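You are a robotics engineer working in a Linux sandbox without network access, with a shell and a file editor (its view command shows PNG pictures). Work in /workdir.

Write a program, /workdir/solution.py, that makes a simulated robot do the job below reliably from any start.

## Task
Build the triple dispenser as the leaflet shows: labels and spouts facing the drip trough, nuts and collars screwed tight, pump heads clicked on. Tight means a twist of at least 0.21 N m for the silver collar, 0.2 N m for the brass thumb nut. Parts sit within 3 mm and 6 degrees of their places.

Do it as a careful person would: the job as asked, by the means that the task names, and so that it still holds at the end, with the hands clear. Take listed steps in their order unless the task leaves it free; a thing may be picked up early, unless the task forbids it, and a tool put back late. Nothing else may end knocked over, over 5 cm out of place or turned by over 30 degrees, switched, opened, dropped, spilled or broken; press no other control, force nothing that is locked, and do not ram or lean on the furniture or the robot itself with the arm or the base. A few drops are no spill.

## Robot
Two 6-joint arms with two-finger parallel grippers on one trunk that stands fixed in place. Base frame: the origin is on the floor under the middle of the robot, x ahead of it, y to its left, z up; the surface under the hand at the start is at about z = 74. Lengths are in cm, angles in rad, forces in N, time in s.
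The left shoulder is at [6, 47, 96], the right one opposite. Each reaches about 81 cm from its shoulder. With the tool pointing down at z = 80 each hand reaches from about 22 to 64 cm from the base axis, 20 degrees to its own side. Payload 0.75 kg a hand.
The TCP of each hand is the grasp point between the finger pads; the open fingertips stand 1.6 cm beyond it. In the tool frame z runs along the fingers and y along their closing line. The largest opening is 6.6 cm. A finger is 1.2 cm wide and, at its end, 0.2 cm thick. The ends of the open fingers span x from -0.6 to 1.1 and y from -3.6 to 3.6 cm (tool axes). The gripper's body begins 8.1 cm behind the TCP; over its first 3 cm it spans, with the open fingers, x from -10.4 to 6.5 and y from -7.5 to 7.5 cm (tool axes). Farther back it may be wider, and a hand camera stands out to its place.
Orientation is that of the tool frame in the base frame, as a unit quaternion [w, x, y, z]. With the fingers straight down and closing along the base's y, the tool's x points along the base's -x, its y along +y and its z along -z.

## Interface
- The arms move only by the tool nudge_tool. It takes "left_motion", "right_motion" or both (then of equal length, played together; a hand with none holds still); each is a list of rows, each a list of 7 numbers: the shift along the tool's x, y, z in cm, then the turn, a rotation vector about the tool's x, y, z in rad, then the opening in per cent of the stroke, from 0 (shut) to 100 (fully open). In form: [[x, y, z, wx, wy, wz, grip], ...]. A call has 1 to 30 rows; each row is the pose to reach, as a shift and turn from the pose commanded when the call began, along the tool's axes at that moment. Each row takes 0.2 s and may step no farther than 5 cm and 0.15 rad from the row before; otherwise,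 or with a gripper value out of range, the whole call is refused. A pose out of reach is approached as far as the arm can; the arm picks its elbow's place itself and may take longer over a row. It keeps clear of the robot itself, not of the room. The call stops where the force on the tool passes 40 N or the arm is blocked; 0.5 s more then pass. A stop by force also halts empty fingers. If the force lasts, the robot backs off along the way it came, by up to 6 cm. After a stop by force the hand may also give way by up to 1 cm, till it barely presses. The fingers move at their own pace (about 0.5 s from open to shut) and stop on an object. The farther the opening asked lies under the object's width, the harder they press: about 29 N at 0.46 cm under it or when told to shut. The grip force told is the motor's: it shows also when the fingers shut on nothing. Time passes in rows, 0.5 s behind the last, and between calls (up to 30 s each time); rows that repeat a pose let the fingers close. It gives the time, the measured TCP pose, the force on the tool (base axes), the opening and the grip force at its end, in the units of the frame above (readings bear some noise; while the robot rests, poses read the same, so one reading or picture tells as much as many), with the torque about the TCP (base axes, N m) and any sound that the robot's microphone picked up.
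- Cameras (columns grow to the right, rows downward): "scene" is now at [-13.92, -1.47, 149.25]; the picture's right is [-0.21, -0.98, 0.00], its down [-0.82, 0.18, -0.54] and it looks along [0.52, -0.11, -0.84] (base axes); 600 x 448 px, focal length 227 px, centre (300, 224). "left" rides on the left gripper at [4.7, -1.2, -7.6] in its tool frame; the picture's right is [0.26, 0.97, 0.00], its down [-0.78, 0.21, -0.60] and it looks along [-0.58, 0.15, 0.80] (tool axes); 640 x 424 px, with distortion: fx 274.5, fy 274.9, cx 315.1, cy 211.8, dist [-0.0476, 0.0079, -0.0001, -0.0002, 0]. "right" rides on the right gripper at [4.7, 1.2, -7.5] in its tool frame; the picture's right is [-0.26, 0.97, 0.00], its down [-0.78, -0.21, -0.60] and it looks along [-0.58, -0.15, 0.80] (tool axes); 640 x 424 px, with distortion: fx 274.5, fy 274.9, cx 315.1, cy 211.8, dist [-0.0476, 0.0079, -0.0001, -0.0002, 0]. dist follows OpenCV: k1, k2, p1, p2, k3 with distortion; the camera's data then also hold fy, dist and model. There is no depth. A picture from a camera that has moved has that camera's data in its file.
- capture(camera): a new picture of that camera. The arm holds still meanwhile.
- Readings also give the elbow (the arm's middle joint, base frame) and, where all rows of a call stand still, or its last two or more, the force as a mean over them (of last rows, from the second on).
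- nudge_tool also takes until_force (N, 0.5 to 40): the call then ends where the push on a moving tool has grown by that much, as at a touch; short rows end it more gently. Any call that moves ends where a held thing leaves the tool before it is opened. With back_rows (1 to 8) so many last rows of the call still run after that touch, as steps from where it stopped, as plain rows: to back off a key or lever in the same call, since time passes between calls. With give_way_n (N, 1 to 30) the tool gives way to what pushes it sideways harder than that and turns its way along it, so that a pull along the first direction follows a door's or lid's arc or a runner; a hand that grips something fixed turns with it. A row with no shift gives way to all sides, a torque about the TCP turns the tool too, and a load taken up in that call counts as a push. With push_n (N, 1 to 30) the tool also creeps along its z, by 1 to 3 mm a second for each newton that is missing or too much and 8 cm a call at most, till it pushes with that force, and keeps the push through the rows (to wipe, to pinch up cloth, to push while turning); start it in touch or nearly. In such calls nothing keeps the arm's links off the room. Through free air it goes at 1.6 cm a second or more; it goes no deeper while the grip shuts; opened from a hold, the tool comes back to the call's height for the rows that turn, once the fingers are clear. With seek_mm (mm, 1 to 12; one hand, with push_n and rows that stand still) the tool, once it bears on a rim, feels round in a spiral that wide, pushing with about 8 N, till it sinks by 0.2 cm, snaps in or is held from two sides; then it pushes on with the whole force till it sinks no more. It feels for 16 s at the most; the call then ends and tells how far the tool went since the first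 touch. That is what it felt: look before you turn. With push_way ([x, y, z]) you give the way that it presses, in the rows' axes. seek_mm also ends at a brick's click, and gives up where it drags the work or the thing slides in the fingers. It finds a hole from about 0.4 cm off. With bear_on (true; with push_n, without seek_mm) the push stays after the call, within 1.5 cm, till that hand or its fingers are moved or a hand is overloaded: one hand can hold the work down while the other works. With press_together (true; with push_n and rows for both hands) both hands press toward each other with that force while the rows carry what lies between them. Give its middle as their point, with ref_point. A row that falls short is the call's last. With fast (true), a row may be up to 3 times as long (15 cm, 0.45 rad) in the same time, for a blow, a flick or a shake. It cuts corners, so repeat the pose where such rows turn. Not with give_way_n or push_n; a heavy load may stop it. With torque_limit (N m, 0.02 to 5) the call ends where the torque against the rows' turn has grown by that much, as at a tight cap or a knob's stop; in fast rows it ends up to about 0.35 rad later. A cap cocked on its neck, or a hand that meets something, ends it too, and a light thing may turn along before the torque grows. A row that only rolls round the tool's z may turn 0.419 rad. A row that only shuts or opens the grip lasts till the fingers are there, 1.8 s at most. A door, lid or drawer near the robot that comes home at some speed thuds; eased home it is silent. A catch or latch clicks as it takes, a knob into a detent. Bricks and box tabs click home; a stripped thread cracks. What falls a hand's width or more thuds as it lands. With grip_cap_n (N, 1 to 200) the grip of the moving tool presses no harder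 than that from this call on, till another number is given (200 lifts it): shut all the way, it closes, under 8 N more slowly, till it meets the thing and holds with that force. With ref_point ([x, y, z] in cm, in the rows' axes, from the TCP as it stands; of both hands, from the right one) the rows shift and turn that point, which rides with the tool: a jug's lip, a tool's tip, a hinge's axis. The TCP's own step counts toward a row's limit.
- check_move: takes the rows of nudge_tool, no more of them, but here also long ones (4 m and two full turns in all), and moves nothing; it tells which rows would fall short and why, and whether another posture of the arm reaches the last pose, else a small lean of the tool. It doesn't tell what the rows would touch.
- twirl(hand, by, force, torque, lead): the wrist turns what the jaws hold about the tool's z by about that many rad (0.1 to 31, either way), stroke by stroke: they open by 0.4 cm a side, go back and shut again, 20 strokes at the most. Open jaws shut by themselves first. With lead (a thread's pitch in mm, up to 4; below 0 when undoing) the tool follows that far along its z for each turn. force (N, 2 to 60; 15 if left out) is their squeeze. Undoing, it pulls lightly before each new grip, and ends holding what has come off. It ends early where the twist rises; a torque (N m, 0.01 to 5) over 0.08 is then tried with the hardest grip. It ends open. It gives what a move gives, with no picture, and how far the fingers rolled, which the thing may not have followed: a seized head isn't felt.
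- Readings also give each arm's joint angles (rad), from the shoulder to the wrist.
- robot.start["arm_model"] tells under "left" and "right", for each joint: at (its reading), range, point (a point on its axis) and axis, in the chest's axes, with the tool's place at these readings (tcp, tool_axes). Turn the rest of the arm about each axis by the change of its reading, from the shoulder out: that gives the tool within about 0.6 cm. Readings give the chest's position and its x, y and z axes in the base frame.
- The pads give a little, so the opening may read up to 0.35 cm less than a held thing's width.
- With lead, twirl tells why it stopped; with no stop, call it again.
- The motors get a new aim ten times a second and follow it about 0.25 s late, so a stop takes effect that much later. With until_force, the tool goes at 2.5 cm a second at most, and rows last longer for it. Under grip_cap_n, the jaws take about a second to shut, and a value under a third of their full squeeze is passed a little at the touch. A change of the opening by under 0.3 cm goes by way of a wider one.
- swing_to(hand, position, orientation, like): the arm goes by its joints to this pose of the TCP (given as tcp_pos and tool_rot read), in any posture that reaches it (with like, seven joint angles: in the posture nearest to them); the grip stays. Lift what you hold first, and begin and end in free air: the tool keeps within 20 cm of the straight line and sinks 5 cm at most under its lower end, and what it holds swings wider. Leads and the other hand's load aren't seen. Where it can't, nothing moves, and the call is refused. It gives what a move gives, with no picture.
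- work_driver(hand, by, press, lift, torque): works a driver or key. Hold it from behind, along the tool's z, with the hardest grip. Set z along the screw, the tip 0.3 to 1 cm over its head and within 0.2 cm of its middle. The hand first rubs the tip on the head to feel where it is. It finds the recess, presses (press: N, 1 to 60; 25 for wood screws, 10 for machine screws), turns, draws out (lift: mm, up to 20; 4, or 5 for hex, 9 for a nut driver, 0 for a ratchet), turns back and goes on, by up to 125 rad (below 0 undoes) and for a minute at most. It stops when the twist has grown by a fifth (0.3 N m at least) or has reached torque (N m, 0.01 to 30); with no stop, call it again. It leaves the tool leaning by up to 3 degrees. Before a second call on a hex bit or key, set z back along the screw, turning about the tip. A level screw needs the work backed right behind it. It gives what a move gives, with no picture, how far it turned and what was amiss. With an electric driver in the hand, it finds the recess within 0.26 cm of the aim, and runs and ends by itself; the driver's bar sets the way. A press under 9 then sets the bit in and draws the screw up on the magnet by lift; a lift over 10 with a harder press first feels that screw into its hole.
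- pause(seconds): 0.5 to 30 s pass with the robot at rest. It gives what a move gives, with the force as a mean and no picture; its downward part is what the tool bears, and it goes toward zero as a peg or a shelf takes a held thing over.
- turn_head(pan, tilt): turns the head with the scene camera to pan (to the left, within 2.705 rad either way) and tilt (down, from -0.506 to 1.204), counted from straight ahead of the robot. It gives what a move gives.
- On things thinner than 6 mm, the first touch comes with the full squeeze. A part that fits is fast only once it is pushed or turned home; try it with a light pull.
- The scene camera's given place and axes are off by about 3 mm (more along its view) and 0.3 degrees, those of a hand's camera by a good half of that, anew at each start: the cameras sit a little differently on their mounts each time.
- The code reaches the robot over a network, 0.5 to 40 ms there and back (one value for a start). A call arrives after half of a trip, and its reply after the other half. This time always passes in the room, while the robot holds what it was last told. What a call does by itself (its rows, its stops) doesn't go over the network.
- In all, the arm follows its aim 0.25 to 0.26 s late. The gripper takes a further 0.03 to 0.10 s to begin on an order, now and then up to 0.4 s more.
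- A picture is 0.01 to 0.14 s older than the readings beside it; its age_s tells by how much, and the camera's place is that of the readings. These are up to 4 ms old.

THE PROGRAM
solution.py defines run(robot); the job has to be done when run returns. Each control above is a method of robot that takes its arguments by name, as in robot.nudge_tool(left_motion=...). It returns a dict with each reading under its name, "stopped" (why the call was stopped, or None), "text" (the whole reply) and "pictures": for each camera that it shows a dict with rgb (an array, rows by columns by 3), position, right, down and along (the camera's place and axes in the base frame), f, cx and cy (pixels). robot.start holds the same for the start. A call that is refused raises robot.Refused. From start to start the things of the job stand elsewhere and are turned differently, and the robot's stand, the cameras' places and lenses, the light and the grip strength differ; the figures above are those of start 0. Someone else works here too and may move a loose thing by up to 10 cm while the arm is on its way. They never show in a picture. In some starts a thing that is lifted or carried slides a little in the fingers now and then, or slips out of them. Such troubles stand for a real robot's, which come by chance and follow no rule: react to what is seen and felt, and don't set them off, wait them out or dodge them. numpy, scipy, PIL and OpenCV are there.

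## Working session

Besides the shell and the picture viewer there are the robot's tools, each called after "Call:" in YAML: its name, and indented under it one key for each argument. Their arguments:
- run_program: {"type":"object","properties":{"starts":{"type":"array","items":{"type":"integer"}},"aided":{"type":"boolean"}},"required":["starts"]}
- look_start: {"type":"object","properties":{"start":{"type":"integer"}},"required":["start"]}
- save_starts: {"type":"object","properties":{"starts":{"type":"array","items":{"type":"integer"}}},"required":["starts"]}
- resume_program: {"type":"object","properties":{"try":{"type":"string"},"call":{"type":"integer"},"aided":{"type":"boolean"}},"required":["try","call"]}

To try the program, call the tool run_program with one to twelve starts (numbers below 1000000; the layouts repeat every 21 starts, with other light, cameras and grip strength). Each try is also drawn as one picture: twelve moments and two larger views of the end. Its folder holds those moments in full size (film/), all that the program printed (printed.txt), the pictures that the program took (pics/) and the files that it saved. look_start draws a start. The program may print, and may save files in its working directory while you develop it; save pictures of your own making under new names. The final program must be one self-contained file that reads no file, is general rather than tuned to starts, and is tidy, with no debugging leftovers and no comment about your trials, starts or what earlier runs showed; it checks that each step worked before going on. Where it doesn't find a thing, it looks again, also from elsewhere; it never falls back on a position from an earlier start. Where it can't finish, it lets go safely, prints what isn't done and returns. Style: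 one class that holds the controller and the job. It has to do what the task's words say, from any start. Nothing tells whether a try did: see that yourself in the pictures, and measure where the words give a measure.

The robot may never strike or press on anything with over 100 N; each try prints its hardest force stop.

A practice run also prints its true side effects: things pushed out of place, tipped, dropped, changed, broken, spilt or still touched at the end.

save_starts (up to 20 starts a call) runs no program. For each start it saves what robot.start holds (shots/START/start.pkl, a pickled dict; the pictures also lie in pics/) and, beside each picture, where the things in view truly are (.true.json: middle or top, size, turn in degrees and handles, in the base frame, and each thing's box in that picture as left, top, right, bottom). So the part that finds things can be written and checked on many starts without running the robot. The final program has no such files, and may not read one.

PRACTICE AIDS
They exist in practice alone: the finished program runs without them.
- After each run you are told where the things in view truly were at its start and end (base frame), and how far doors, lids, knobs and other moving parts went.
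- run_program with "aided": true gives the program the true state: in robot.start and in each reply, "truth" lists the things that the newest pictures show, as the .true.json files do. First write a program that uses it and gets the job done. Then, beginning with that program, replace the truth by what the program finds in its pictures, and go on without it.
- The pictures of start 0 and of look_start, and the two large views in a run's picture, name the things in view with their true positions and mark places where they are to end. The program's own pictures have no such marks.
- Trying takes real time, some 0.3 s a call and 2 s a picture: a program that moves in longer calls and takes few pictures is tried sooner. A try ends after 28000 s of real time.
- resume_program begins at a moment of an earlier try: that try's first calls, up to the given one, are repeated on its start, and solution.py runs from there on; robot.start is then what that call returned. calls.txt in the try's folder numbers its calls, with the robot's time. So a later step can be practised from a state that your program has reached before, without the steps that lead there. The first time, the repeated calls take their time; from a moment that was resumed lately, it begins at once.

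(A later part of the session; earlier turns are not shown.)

```bash
cd /workdir; ls; wc -l src/*.py exp/dev.py; cat src/a_geom.py src/b_shape.py
```

```text
KEEP
ba.py
build.py
cam.py
devlib.py
dry.py
e1.py
e2.py
e3.py
e4.py
exp
lg.sh
lq.sh
lr.py
ov.py
pics
pl.py
probe_res.pkl
runfaces.sh
runs
sheet.py
shots
show.py
solution.py
src
src_old1
start0
sub.py
t1.py
t10.py
t11.py
t12.py
t13.py
t14.py
t15.py
t16.py
t17.py
t18.py
t1shapes.py
t2.py
t20.py
t21.py
t22.py
t23.py
t24.py
t25.py
t26.py
t27.py
t28.py
t3.py
t30.py
t31.py
t32.py
t33.py
t34.py
t35.py
t4.py
t40.py
t41.py
t42.py
t43.py
t44.py
t45.py
t46.py
t47.py
t48.py
t49.py
t5.py
t50.py
t51.py
t52.py
t6.py
t7.py
t8.py
t9.py
v
    83 src/a_geom.py
   135 src/b_shape.py
   157 src/c_parts.py
   200 src/d_view.py
    82 src/e_kin.py
   355 src/f_world.py
   116 src/g_find.py
   229 src/h_plan.py
   246 src/i_ctrl.py
   220 src/j_see.py
   275 src/k_hand.py
   193 src/l_job.py
     4 src/z_run.py
   100 exp/dev.py
  2395 total
from contextlib import suppress
from functools import cache, cached_property, lru_cache

import cv2
import numpy as np
from scipy import ndimage
from scipy.linalg import block_diag
from scipy.spatial.transform import Rotation

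TABLE = 74.0
UP = np.array([0.0, 0.0, 1.0])
DOWN = np.diag([-1.0, 1.0, -1.0])


# ------------------------------------------------------------------ poses

def turn(vec):
    """Rotation matrix of a rotation vector."""
    return cv2.Rodrigues(np.asarray(vec, float))[0]


def turn_of(rot):
    """Rotation vector of a rotation matrix."""
    return Rotation.from_matrix(rot).as_rotvec()


def pose(pos=(0, 0, 0), rot=None):
    out = np.eye(4)
    out[:3, 3] = pos
    if rot is not None:
        out[:3, :3] = rot
    return out


def standing(x, y, yaw=0.0, z=TABLE):
    return pose((x, y, z), turn((0, 0, yaw)))


def inv(T):
    return pose(-T[:3, :3].T @ T[:3, 3], T[:3, :3].T)


def apply(T, pts):
    return np.asarray(pts, float) @ T[:3, :3].T + T[:3, 3]


def shifted(T, by):
    return pose(T[:3, 3] + by, T[:3, :3])


def stepped(T, step, pivot=None):
    """T shifted by step[:3] and turned by step[3:] about a pivot, both in the outer frame."""
    pivot = T[:3, 3] if pivot is None else pivot
    rot = turn(step[3:])
    return pose(rot @ (T[:3, 3] - pivot) + pivot + step[:3], rot @ T[:3, :3])


def gap(A, B):
    """The step that takes pose A to pose B."""
    return np.r_[B[:3, 3] - A[:3, 3], turn_of(B[:3, :3] @ A[:3, :3].T)]


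def nearest_on(path, T):
    """The pose on a path of poses that lies nearest to T."""
    between = [stepped(A, gap(A, B) * share) for A, B in zip(path, path[1:]) for share in np.linspace(0, 1, 6)]
    return min(between, key=lambda B: norm(gap(B, T) * (1, 1, 1, 3, 3, 3)))


def spins(T, count):
    """T turned about its own z in count equal steps."""
    return [T @ pose(rot=turn((0, 0, 2 * np.pi * k / count))) for k in range(count)]


def yaw_of(T):
    return np.arctan2(T[1, 0], T[0, 0])


def wrap(angle, period=2 * np.pi):
    return (angle + period / 2) % period - period / 2


def norm(vec):
    return float(np.linalg.norm(vec))


# ------------------------------------------------------------------ shapes

class Shape:
    """A part as upright prisms with rounded corners, and the edges that a camera sees of it."""

    def __init__(self):
        self.solids = np.zeros((0, 7))
        self.points = np.zeros((0, 3))
        self.tangents = np.zeros((0, 3))
        self.weights = np.zeros(0)
        self.walls = []

    def line(self, start, end, weight=1.0, pitch=0.3):
        start, end = np.asarray(start, float), np.asarray(end, float)
        count = max(2, int(norm(end - start) / pitch))
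        along = (np.arange(count) + 0.5) / count
        self._add(start + along[:, None] * (end - start),
                  np.tile((end - start) / norm(end - start), (count, 1)), weight)
        return self

    def rim(self, x, y, a, b, r, z, weight=1.0):
        """A level outline with half sizes a, b and corner radius r."""
        for k in range(4):
            c, s = np.cos(k * np.pi / 2), np.sin(k * np.pi / 2)
            out, side = (a, b) if k % 2 == 0 else (b, a)
            if side - r > 0.2:
                mid, half = np.array([x + c * out, y + s * out, z]), np.array([-s, c, 0]) * (side - max(r, 0.1))
                self.line(mid - half, mid + half, weight)
            if r > 0.25:
                count = int(np.clip(r * 7, 3, 12))
                angle = (k + (np.arange(count) + 0.5) / count) * np.pi / 2
                cs, sn = np.cos(angle), np.sin(angle)
                self._add(np.c_[x + np.sign(cs) * (a - r) + r * cs, y + np.sign(sn) * (b - r) + r * sn, z + 0 * cs],
                          np.c_[-sn, cs, 0 * cs], weight)
        return self

    def ring(self, x, y, r, z, weight=1.0):
        return self.rim(x, y, r, r, r, z, weight)

    def solid(self, x, y, a, b, r, z0, z1, top=1.0, foot=1.0, wall=1.0):
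        """A prism that hides what lies behind it; top, foot and wall weigh its edges."""
        self.solids = np.vstack([self.solids, [x, y, a, b, r, z0, z1]])
        for z, weight in ((z1, top), (z0, foot)):
            if weight:
                self.rim(x, y, a, b, r, z, weight)
        if wall:
            self.walls.append((x, y, a, b, r, z0, z1, wall))
        return self

    def round(self, x, y, r, z0, z1, **weights):
        return self.solid(x, y, r, r, r, z0, z1, **weights)

    def filler(self, x0, x1, y0, y1, z0, z1):
        return self.solid((x0 + x1) / 2, (y0 + y1) / 2, (x1 - x0) / 2, (y1 - y0) / 2, 0, z0, z1, 0, 0, 0)

    def _add(self, points, tangents, weight):
        self.points = np.vstack([self.points, points])
        self.tangents = np.vstack([self.tangents, tangents])
        self.weights = np.r_[self.weights, np.full(len(points), weight)]

    def edges(self, eye):
        """Points, tangents and weights of the fixed edges and of the outlines seen from eye."""
        points, weights = [self.points], [self.weights]
        for x, y, a, b, r, z0, z1, weight in self.walls:
            corners = np.array([[1, 1], [1, -1], [-1, -1], [-1, 1]]) * (a - r, b - r) + (x, y) - eye[:2]
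            dist = np.hypot(*corners.T)
            if (dist < r * 1.02 + 1e-6).any() or (abs(eye[0] - x) < a and abs(eye[1] - y) < b):
                continue
            middle = np.arctan2(y - eye[1], x - eye[0])
            bearing = wrap(np.arctan2(corners[:, 1], corners[:, 0]) - middle)
            count = max(2, int((z1 - z0) / 0.3))
            heights = z0 + (z1 - z0) * (np.arange(count) + 0.5) / count
            for side in (-1, 1):
                graze = bearing + side * np.arcsin(r / dist)
                k = np.argmax(side * graze)
                spot = eye[:2] + np.sqrt(dist[k] ** 2 - r * r) * np.array(
                    [np.cos(middle + graze[k]), np.sin(middle + graze[k])])
                points.append(np.c_[np.tile(spot, (count, 1)), heights])
                weights.append(np.full(count, weight))
        points = np.vstack(points)
        tangents = np.vstack([self.tangents, np.tile(UP, (len(points) - len(self.points), 1))])
        return points, tangents, np.concatenate(weights)

    @cached_property
    def corners(self):
        """For each solid, points whose hull is about that solid."""
        x, y, a, b, r, z0, z1 = self.solids.T[:, :, None]
        angle = (np.arange(24) + 0.5) * np.pi / 6
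        cs, sn = np.cos(angle), np.sin(angle)
        return np.stack([x + np.sign(cs) * (a - r) + r * cs, y + np.sign(sn) * (b - r) + r * sn,
                         np.where(np.arange(24) < 12, z0, z1)], -1)

    @cached_property
    def skin(self):
        """Points all over the solids' sides."""
        points = []
        for x, y, a, b, r, z0, z1 in self.solids:
            for z in np.linspace(z0, z1, 2 + int((z1 - z0) / 2.5)):
                ring = Shape().rim(x, y, max(a, 0.26), max(b, 0.26), max(r, 0.26), z).points
                points.append(ring[::3])
        return np.vstack(points)

    @cached_property
    def box(self):
        corners = self.corners.reshape(-1, 3)
        return corners.min(0) - 0.1, corners.max(0) + 0.1

    def hides(self, eye, points, slack=0.03):
        """Which of the points lie behind this shape for an eye, all in the shape's frame."""
        x, y, a, b, r, z0, z1 = self.solids.T
        way = (points - eye)[:, None, :]
        way = np.where(np.abs(way) < 1e-9, 1e-9, way)
        is_round = r >= np.maximum(a, b) - 1e-6
        cut = np.where(is_round, 0, 0.3 * r) + slack
        low = (np.c_[x - a + cut, y - b + cut, z0 + slack] - eye) / way
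        high = (np.c_[x + a - cut, y + b - cut, z1 - slack] - eye) / way
        enter, leave = np.minimum(low, high).max(2), np.maximum(low, high).min(2)
        off = np.c_[x, y] - eye[:2]
        qa, qb = (way[..., :2] ** 2).sum(2), (way[..., :2] * off).sum(2)
        disc = qb * qb - qa * ((off ** 2).sum(1) - (r - slack) ** 2)
        root = np.sqrt(np.maximum(disc, 0))
        enter = np.where(is_round, np.maximum(enter, (qb - root) / qa), enter)
        leave = np.where(is_round, np.minimum(leave, (qb + root) / qa), leave)
        return ((enter < leave) & (enter < 1) & (leave > 0)).any(1)

    def distance(self, points):
        """Distance of points in the shape's frame to its solids, below 0 inside."""
        x, y, a, b, r, z0, z1 = self.solids.T
        dx = np.abs(points[:, None, 0] - x) - (a - r)
        dy = np.abs(points[:, None, 1] - y) - (b - r)
        flat = np.hypot(np.maximum(dx, 0), np.maximum(dy, 0)) + np.minimum(np.maximum(dx, dy), 0) - r
        tall = np.abs(points[:, None, 2] - (z0 + z1) / 2) - (z1 - z0) / 2
        return (np.hypot(np.maximum(flat, 0), np.maximum(tall, 0)) + np.minimum(np.maximum(flat, tall), 0)).min(1)
```

```bash
cd /workdir; cat src/c_parts.py src/d_view.py
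```

```text
# ------------------------------------------------------------------ the parts

# The rack's frame has x along the row of bottles and the trough on its -y side.
PLATE, POCKET, ROW, GUTTER, PITCH, ROD, ROD_TOP = 2.1, 0.75, 2.24, -3.46, 7.0, 12.8, 12.5
BOTTLE, SLEEVE, BAR, NUT, COLLAR, FLANGE, PUMP = 12.6, 8.6, 0.5, 1.3, 1.8, 9.55, 12.9
STAND, HOLES = 10.6, (-5.5, 0.0, 5.5)
OPEN, TIP, PAD = 6.62, 1.58, 0.28
SLIDING, CARRYING, FITTING = range(3)


def rack_shape():
    shape = Shape().filler(-14.8, 14.8, -6.25, 6.25, 0, POCKET)
    for y0, y1 in ((-6.25, GUTTER - 1.92), (GUTTER + 1.92, ROW - 2.71), (ROW + 2.71, 6.25)):
        shape.filler(-14.8, 14.8, y0, y1, 0, PLATE)
    for side in (-1, 1):
        shape.filler(*sorted((side * 2.71, side * 4.29)), -1.6, 6.25, 0, PLATE)
        shape.filler(*sorted((side * 9.71, side * 14.8)), -1.6, 6.25, 0, PLATE)
        shape.filler(*sorted((side * 10.12, side * 14.8)), -6.25, 0, 0, PLATE)
        shape.round(side * ROD, ROW, 0.39, PLATE, ROD_TOP, top=0.3, foot=0)
    shape.rim(0, 0, 14.8, 6.25, 0, PLATE).rim(0, 0, 14.8, 6.25, 0, 0.22, 0.5)
    for x, y, a, b in [(0, GUTTER, 10.12, 1.92)] + [(k * PITCH, ROW, 2.71, 2.71) for k in (-1, 0, 1)]:
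        shape.rim(x, y, a, b, 0, PLATE, 0.7).rim(x, y, a, b, 0, POCKET, 0.15)
    return shape


def trough_shape():
    shape = Shape().filler(-9.8, 9.8, -1.7, 1.7, 0, 0.28)
    for side in (-1, 1):
        shape.filler(-9.7, 9.7, *sorted((side * 1.52, side * 1.8)), 0.1, 2.55)
        shape.filler(*sorted((side * 9.72, side * 10)), -1.5, 1.5, 0.1, 2.55)
    shape.walls.append((0, 0, 10, 1.8, 0.4, 0, 2.6, 0.5))
    return shape.rim(0, 0, 10, 1.8, 0.4, 2.55).rim(0, 0, 10, 1.8, 0.4, 0.1, 0.5).rim(0, 0, 9.72, 1.52, 0.1, 2.55)


def grid_shape():
    shape = Shape().solid(0, 0, 9.5, 1.4, 0, 1.85, 2.05, foot=0, wall=0)
    for side in (-1, 1):
        shape.round(side * 3.5, 0, 0.66, 2.05, 3.4, foot=0.3).filler(*sorted((side * 9.3, side * 9.5)), -1.4, 1.4, 0, 1.9)
    for x in (k * PITCH + slot * 0.8 for k in (-1, 0, 1) for slot in range(-2, 3)):
        for side in (-1, 1):
            shape.line((x + side * 0.24, -0.8, 2.05), (x + side * 0.24, 0.8, 2.05), 0.3, 0.5)
    return shape


def bottle_shape():
    shape = Shape().solid(0, 0, 2.6, 2.6, 0.6, 0.1, 8.7, top=0.3, foot=0.5).solid(0, 0, 1.9, 1.9, 0.6, 8.7, 9.4, 0, 0, 0)
    return shape.round(0, 0, 1.22, 9.4, BOTTLE, foot=0, wall=0.5).ring(0, 0, 0.93, BOTTLE, 2)


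def bar_shape():
    shape = Shape().solid(0, 0, 14.6, 2.15, 0, 0, BAR, foot=0.5, wall=0)
    for x, r in ((-ROD, 0.45), (-PITCH, 1.44), (0, 1.44), (PITCH, 1.44), (ROD, 0.45)):
        shape.ring(x, 0, r, BAR)
    return shape


def ring_shape(outer, hole, height, side=1.0):
    return Shape().round(0, 0, outer, 0, height, foot=0.3, wall=side).ring(0, 0, hole, height)


def pump_shape():
    shape = Shape().round(0, 0, 0.2, 0, 7, top=0, foot=0.5, wall=1.5).round(0, 0, 0.6, 7, FLANGE, top=0, foot=0, wall=0.5)
    shape.round(0, 0, 1.24, FLANGE, 9.73, foot=0.5, wall=0)
    return shape.round(0, 0, 0.68, 9.73, 11.1, foot=0.3).round(0, 0, 0.32, 11.1, PUMP, foot=0.3)


def head_shape():
    return Shape().round(0, 0, 1.2, 0, 2, foot=0.2, wall=0.5).solid(0, -2.7, 0.35, 1.7, 0, 1.3, 1.85, foot=0.5)


def stand_shape():
    shape = Shape().solid(0, 0, 8.5, 2, 0, 9.85, STAND, foot=0.5).solid(0, 0, 8.5, 3.5, 0, 0, 0.7, foot=0.5)
    return shape.filler(-8.5, -7.8, -2, 2, 0, 10).filler(7.8, 8.5, -2, 2, 0, 10)


def rest_shape():
    shape = Shape().filler(-10, 10, -0.7, 0.7, 0, 0.6)
    return shape.filler(-10.9, -9.5, -2.7, 2.7, 0, 1.4).filler(9.5, 10.9, -2.7, 2.7, 0, 1.4)


def leaflet_shape():
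    shape = Shape().filler(-21.2, 21.2, 0, 6, 0, 1).line((-21.2, -0.1, 0.3), (21.2, -0.1, 0.3), pitch=1)
    for side in (-21.3, 21.3):
        shape.line((side, 0, 0.3), (side, 15.4, 26.3), pitch=1)
    for step in range(10):
        shape.filler(-21.2, 21.2, 1.54 * step, 1.54 * step + 2, 2.63 * step, 2.63 * step + 2.63)
    return shape


class Grip:
    """Where the pads hold a part: a spot, the lowest level of the fingertips, the width, the closing lines.

    firm tells what the grip is good for: SLIDING the part, also CARRYING it, or also FITTING it.
    """

    def __init__(self, spot, floor, width, ways=(0,), spare=2.4, leans=(0,), cost=0.0, firm=FITTING, steepest=56):
        self.spot, self.floor, self.width, self.ways = np.array(spot, float), floor, width, np.radians(ways)
        self.opening, self.loose = min(width + spare, OPEN), width + 1.0
        self.leans, self.cost, self.firm, self.steepest = np.radians(leans), cost, firm, steepest

    def tool(self, way, pitch, lean=0.0):
        """The tool's pose in the part's frame."""
        rot = turn((0, 0, way - np.pi / 2)) @ turn((lean, 0, 0)) @ turn((0, pitch, 0)) @ DOWN
        depth = (self.spot[2] - self.floor - 0.5 * abs(rot[2, 0])) / max(-rot[2, 2], 0.05)
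        return pose(self.spot - rot @ (PAD, 0, TIP - np.clip(depth, 0.1, 1.3)), rot)


class Kind:
    """A kind of thing: its shape and paint, the levels and turns at which it is sought, and its grips.

    alike tells how many turns about the upright look the same, 0 for a round thing; doubts are turns
    in degrees that colour alone does not tell apart.
    """

    def __init__(self, name, shape, paint, levels, alike, grips=(), turns=None, doubts=(0,)):
        self.name, self.shape, self.paint, self.levels, self.alike, self.grips = name, shape, paint, levels, alike, grips
        self.turns, self.doubts = turns or (0, 2 * np.pi / alike if alike else 0), doubts


def bottle_kind(name, paint):
    neck = Grip((0, 0, 11.6), 10.5, 2.44, range(0, 360, 15))
    return Kind(name, bottle_shape(), paint, [4, 8, 11.5], 1, [neck], (0, np.pi / 2), (0, -30, 30))


ALONG, ACROSS = (0, 180), (90, 270)
KINDS = {kind.name: kind for kind in (
    Kind("rack", rack_shape(), "black", [0.6], 1, [Grip((0, -1, 1.7), 1.0, 1.07, ACROSS, 1.8, (0, -8, 8))] + [
        Grip((x, 1.6, 1.7), 1.0, 1.58, ALONG, 1.8, (0, -8, 8), 1.5) for x in (-3.5, 3.5)], (0, np.pi), (0, 180)),
    Kind("leaflet", leaflet_shape(), "white", [0.5], 1, turns=(-2.0, -1.1)),
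    Kind("stand", stand_shape(), "wood", [0.5, 10.3], 2, [Grip((x, 0, 10.2), 9.4, 4.0, ACROSS) for x in (0, -2.8, 2.8)]),
    Kind("rest", rest_shape(), "wood", [1.0], 2),
    bottle_kind("shampoo", "brown"), bottle_kind("conditioner", "white"), bottle_kind("body wash", "green"),
    Kind("bar", bar_shape(), "steel", [1.8], 2, [Grip((0, 0, 0.3), -0.5, 4.3, ACROSS, 1.6)] + [
        grip for side in (-1, 1) for grip in (
            Grip((3.5 * side, 0, 0.3), -0.5, 4.3, ACROSS, 1.6, cost=0.6),
            Grip((3.5 * side, 0, 0.3), -0.25, 4.55, ALONG, 1.4, (0, -5, 5, -10, 10), 1.5, CARRYING, 35),
            Grip((13.3 * side, 0, 0.3), -0.5, 4.3, ACROSS, 1.4, (0, -6, 6, -12, 12), firm=SLIDING))]),
    Kind("trough", trough_shape(), "steel", [0.2], 2, [
        Grip((x, 0, 2.2), 1.5, 3.6, ACROSS, cost=abs(x) / 6) for x in (0, -3, 3)]),
    Kind("grid", grid_shape(), "steel", [2.0], 2, [
        Grip((x, 0, 2.9), 2.15, 1.32, range(0, 360, 15), 1.4) for x in (-3.5, 3.5)]),
    Kind("sleeve", ring_shape(1.07, 0.52, SLEEVE, 0.5), "steel", [8.4], 0, [Grip((0, 0, 7.5), 6.3, 2.14)]),
    Kind("nut", ring_shape(1.3, 0.41, NUT), "brass", [0.8], 0, [Grip((0, 0, 0.8), 0.2, 2.6)]),
    Kind("collar", ring_shape(1.66, 0.74, COLLAR), "steel", [1.2], 0, [Grip((0, 0, 1.2), 0.3, 3.32)]),
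    Kind("head", head_shape(), "black", [1.6], 1, [
        Grip((0, 0, 1.3), 0.3, 2.4, [way + off for way in ALONG for off in (0, -15, 15, -30, 30)]),
        Grip((0, 0, 1.3), 0.3, 2.4, [way + off for way in ALONG for off in (-45, 45)], cost=1.5),
        Grip((0, -1.6, 1.55), 0.5, 5.6, ACROSS, cost=5.0)]),
    Kind("pump", pump_shape(), "white", [9.6], 0, [Grip((0, 0, 10.7), 9.85, 1.36, spare=0.9)]),
)}
FURNITURE = ("rack", "stand", "rest", "leaflet")
BOTTLES = ("shampoo", "conditioner", "body wash")
STOCK = ({"stand": 1, "shampoo": 1, "body wash": 1, "trough": 1, "grid": 1, "bar": 1, "nut": 2},
         {"conditioner": 1, "head": 3, "sleeve": 2, "collar": 3})
NEEDED = {"trough": 1, "grid": 1, **dict.fromkeys(BOTTLES, 1), "sleeve": 2, "bar": 1, "nut": 2, "pump": 3, "collar": 3, "head": 3}


# ------------------------------------------------------------------ pictures

FAINT, BINS, GAIN = 0.012, 12, 100


def ramp(value, low, high):
    return np.clip((value - low) / (high - low), 0, 1)


def painted(paint, tint):
    """How well tints (log red/green, log green/blue, log green, each less the table's) fit a paint."""
    red, yellow, light = tint[..., 0], tint[..., 1], tint[..., 2]
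    hue = red / np.maximum(yellow, 0.05)
    grey = ramp(yellow, -0.015, -0.045) * ramp(np.abs(red), 0.18, 0.12)
    return {
        "black": lambda: ramp(light, -0.55, -0.9) * ramp(np.abs(red), 0.2, 0.12) * ramp(yellow, 0.25, 0.15),
        "steel": lambda: grey * ramp(light, -1.15, -0.85),
        "white": lambda: grey * ramp(light, -0.9, -0.5),
        "brass": lambda: ramp(yellow, 0.15, 0.35) * ramp(hue, 0.5, 0.38) * ramp(red, 0.0, 0.04),
        "wood": lambda: ramp(yellow, 0.1, 0.25) * ramp(hue, 0.25, 0.36) * ramp(hue, 0.8, 0.62),
        "brown": lambda: ramp(red, 0.12, 0.25) * ramp(hue, 0.5, 0.65),
        "green": lambda: ramp(red, -0.1, -0.2) * ramp(yellow, -0.03, 0.03),
        "table": lambda: ramp(np.abs(yellow), 0.05, 0.025) * ramp(np.abs(red), 0.05, 0.025) * ramp(light, -0.9, -0.6),
    }[paint]()


class View:
    """A picture with its lens, its pose, its colour gradients and the readings it was taken at."""

    def __init__(self, picture, camera="scene", reading=None):
        self.camera, self.reading = camera, reading
        self.rgb = picture["rgb"]
        self.size = self.rgb.shape[1::-1]
        self.focal = np.array([picture["f"], picture.get("fy", picture["f"])])
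        self.centre = np.array([picture["cx"], picture["cy"]])
        self.dist = np.array(picture.get("dist", np.zeros(5)), float)
        u, _, vt = np.linalg.svd(np.c_[picture["right"], picture["down"], picture["along"]])
        self.T = self.given = pose(picture["position"], u @ vt)
        smooth = self.smooth()
        self.gx, self.gy = (np.rint(cv2.Sobel(smooth, cv2.CV_32F, *way, scale=GAIN / 8)).astype(np.int16) for way in ((1, 0), (0, 1)))
        self.level = (GAIN * (cv2.GaussianBlur(mean_of(smooth), (0, 0), 1.5) + 25)).astype(np.int16)
        self.free = np.zeros(self.rgb.shape[:2], np.uint8)
        self.free[3:-3, 3:-3] = 1

    def smooth(self):
        return cv2.GaussianBlur(self.rgb.astype(np.float32), (0, 0), 0.7)

    @cached_property
    def tint(self):
        """Each pixel's colour against that of the table."""
        log = np.log(self.smooth() + 4)
        tint = np.dstack([log[..., 0] - log[..., 1], log[..., 1] - log[..., 2], log[..., 1]])
        coarse = np.argwhere(self.free[::8, ::8])[:, ::-1] * 8
        spot = self.on_level(coarse, TABLE)
        on_table = (spot[:, 0] > 24) & (spot[:, 0] < 70) & (np.abs(spot[:, 1]) < 56) & (self.rays(coarse)[:, 2] < 0)
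        samples = self.sample(tint, coarse[on_table] if on_table.sum() > 30 else coarse)
        cream = samples[(np.abs(samples[:, 0] - 0.04) < 0.1) & (samples[:, 1] > 0.03) & (samples[:, 1] < 0.26)]
        cream = cream if len(cream) > 10 else samples
        return tint - np.median(cream[cream[:, 2] >= np.median(cream[:, 2]) - 0.1], 0)

    @cached_property
    def ridges(self):
        """Edge contrast from 0 to 255 at each pixel, for each direction of the edge's normal."""
        gx, gy, level = (image.astype(np.float32) for image in (self.gx, self.gy, self.level))
        xx, xy, yy = (mean_of(a * b) / level ** 2 for a, b in ((gx, gx), (gx, gy), (gy, gy)))
        across = [cv2.sqrt(np.abs(xx * float(np.cos(a) ** 2) + xy * float(np.sin(2 * a)) + yy * float(np.sin(a) ** 2)))
                  for a in np.arange(BINS) * np.pi / BINS]
        strength = [np.maximum(across[k] - 1.2 * across[k - BINS // 2], 0) for k in range(BINS)]
        return np.array([(255 * s / (s + 2 * FAINT)).astype(np.uint8) * self.free for s in strength])

    def pixels(self, local):
        """Pixels of points given in the camera's frame."""
        flat = local[:, :2] / np.maximum(local[:, 2:], 0.3)
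        r2 = np.minimum(flat[:, :1] ** 2 + flat[:, 1:] ** 2, 4.0)
        return self.centre + self.focal * flat * (1 + self.dist[0] * r2 + self.dist[1] * r2 * r2)

    def project(self, points):
        return self.pixels(apply(inv(self.T), np.atleast_2d(points)))

    def rays(self, pixels):
        """Directions through pixels, in the base frame."""
        bent = (np.atleast_2d(pixels) - self.centre) / self.focal
        flat = bent
        for _ in range(5):
            r2 = (flat ** 2).sum(1, keepdims=True)
            flat = bent / (1 + self.dist[0] * r2 + self.dist[1] * r2 * r2)
        return np.c_[flat, np.ones(len(flat))] @ self.T[:3, :3].T

    def on_level(self, pixels, z):
        rays = self.rays(pixels)
        return self.T[:3, 3] + rays * ((z - self.T[2, 3]) / rays[:, 2:])

    def shows(self, pixels):
        col, row = np.round(pixels).astype(int).T
        inside = (col >= 0) & (col < self.size[0]) & (row >= 0) & (row < self.size[1])
        return inside & (self.free[np.clip(row, 0, self.size[1] - 1), np.clip(col, 0, self.size[0] - 1)] > 0)

    def cover(self, image, points, value, rim=0):
        """Paints the hull of the points into an image of the picture's size."""
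        local = apply(inv(self.T), points)
        if (local[:, 2] > 0.3).sum() > 2:
            hull = cv2.convexHull(np.clip(self.pixels(local), -3000, 3000).round().astype(np.int32))
            cv2.fillConvexPoly(image, hull, value)
            if rim:
                cv2.polylines(image, [hull], True, value, 2 * rim)

    @staticmethod
    def sample(image, pixels):
        grid = np.ascontiguousarray(pixels, np.float32).reshape(len(pixels), -1, 2)
        out = cv2.remap(image, grid, None, cv2.INTER_LINEAR, borderMode=cv2.BORDER_CONSTANT)
        return out.reshape(pixels.shape[:-1] + image.shape[2:]).astype(np.float32, copy=False)

    def nearest_edges(self, pixels, normals, reach):
        """For each pixel the offset of the likeliest edge along its normal, and how clear it is (0 to 1)."""
        offsets = np.arange(-np.ceil(reach) - 1, np.ceil(reach) + 1.1, 0.5 if reach < 4 else 1.0)
        line = pixels[:, None] + offsets[:, None] * normals[:, None]
        side = np.c_[-normals[:, 1], normals[:, 0]][:, None] * 1.2
        gx, gy = (sum(self.sample(image, line + k * side) for k in (-1, 0, 1)) / 3 for image in (self.gx, self.gy))
        nx, ny = normals.T.astype(np.float32)[:, :, None, None]
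        across, along = np.sqrt(mean_of((gx * nx + gy * ny) ** 2)), np.sqrt(mean_of((gy * nx - gx * ny) ** 2))
        left, mid, right = across[:, :-2], across[:, 1:-1], across[:, 2:]
        peak = (mid >= left) & (mid > right) & (self.sample(self.free, line[:, 1:-1]) > 0)
        strength = np.maximum(mid - 1.2 * along[:, 1:-1], 0) / (self.sample(self.level, line[:, 1:-1]) + GAIN)
        clear = strength ** 2 / (strength ** 2 + FAINT ** 2)
        merit = peak * clear * strength ** 0.25 * np.exp(-0.5 * (offsets[1:-1] / (0.6 * reach)) ** 2)
        best = merit.argmax(1)
        rows = np.arange(len(pixels))
        a, b, c = left[rows, best], mid[rows, best], right[rows, best]
        fine = 0.5 * (a - c) / np.minimum(a - 2 * b + c, -1e-6) * (offsets[1] - offsets[0])
        return offsets[1:-1][best] + np.clip(fine, -1, 1), (peak * clear)[rows, best]


def mean_of(colours):
    return (colours[..., 0] + colours[..., 1] + colours[..., 2]) / 3


def outline(view, shape, T, blockers=()):
    """The edge points of a shape at pose T that the view shows: points, pixels, normals, weights."""
    eye = view.T[:3, 3]
    local_eye = apply(inv(T), eye)
    local, tangents, weights = shape.edges(local_eye)
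    points = apply(T, local)
    seen = apply(inv(view.T), points)
    pixels = view.pixels(seen)
    ahead = view.pixels(seen + 0.02 * tangents @ (view.T[:3, :3].T @ T[:3, :3]).T) - pixels
    length = np.hypot(*ahead.T)
    keep = np.flatnonzero((seen[:, 2] > 1) & view.shows(pixels) & (length > 1e-4))
    if len(shape.solids) and len(keep):
        keep = keep[~shape.hides(local_eye, local[keep])]
    for other, at in blockers:
        if len(keep):
            back = inv(at)
            keep = keep[~other.hides(apply(back, eye), apply(back, points[keep]), -0.05)]
    normals = np.c_[-ahead[keep, 1], ahead[keep, 0]] / length[keep, None]
    slant = np.minimum(1, length[keep] * seen[keep, 2] / (0.02 * view.focal[0]) * 1.5)
    return points[keep], pixels[keep], normals, weights[keep] * slant


def pull(view, points, normals, pivot):
    """How far edge points move along their normals for a step of their body about a pivot."""
    seen = apply(inv(view.T), points)
    scale = normals * view.focal / seen[:, 2:]
    force = np.c_[scale, -(scale * seen[:, :2]).sum(1) / seen[:, 2]] @ view.T[:3, :3].T
    return np.c_[force, np.cross(points - pivot, force)]


def match(view, edges, steps, pivot):
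    """Tries every sum of one multiple of each (step, count) on an outline.

    Gives the edge contrast at the best of them, and that step about the pivot.
    """
    points, pixels, normals, weights = edges
    if weights.sum() < 4:
        return 0.0, np.zeros(6)
    some = np.searchsorted(np.cumsum(weights), (np.arange(96) + 0.5) / 96 * weights.sum())
    points, pixels, normals = points[some], pixels[some], normals[some]
    tries = np.stack(np.meshgrid(*(np.arange(-n, n + 1) for _, n in steps)), -1).reshape(-1, len(steps))
    moves = np.array([view.project(points + s[:3] + np.cross(s[3:], points - pivot)) - pixels for s, _ in steps], np.float32)
    col, row = (np.clip(tries.astype(np.float32) @ moves[..., k] + (pixels[:, k] + 0.5).astype(np.float32),
                        0, view.size[k] - 1).astype(np.int32) for k in (0, 1))
    bins = np.round(np.arctan2(normals[:, 1], normals[:, 0]) / np.pi * BINS).astype(np.int32) % BINS
    spots = row * view.size[0] + col
    contrast = view.ridges.ravel()[spots + bins * view.free.size].sum(1) / 255
    score = contrast / np.maximum(view.free.ravel()[spots].sum(1), 0.75 * len(some))
    best = (score * (1 - 0.04 * ((tries / [max(n, 1) for _, n in steps]) ** 2).sum(1))).argmax()
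    return float(score[best]), tries[best] @ np.array([s for s, _ in steps])


def slide(view, kind, T, span, twist, edges):
    """Score and pose of a thing with these edges that may have moved by span and turned by twist on its level."""
    cell = max(1.3 * norm(T[:3, 3] - view.T[:3, 3]) / view.focal[0], span / 18)
    size = np.abs(kind.shape.corners[..., :2]).max() if kind.alike or T[2, 2] < 0.9 else 0
    turns = min(int(np.ceil(twist * size / cell)), 5)
    axes = np.eye(6)
    steps = [(axes[0] * cell, int(np.ceil(span / cell))), (axes[1] * cell, int(np.ceil(span / cell))),
             (axes[5] * twist / max(turns, 1), turns)]
    score, step = match(view, edges, steps, T[:3, 3])
    return score, stepped(T, step)
```

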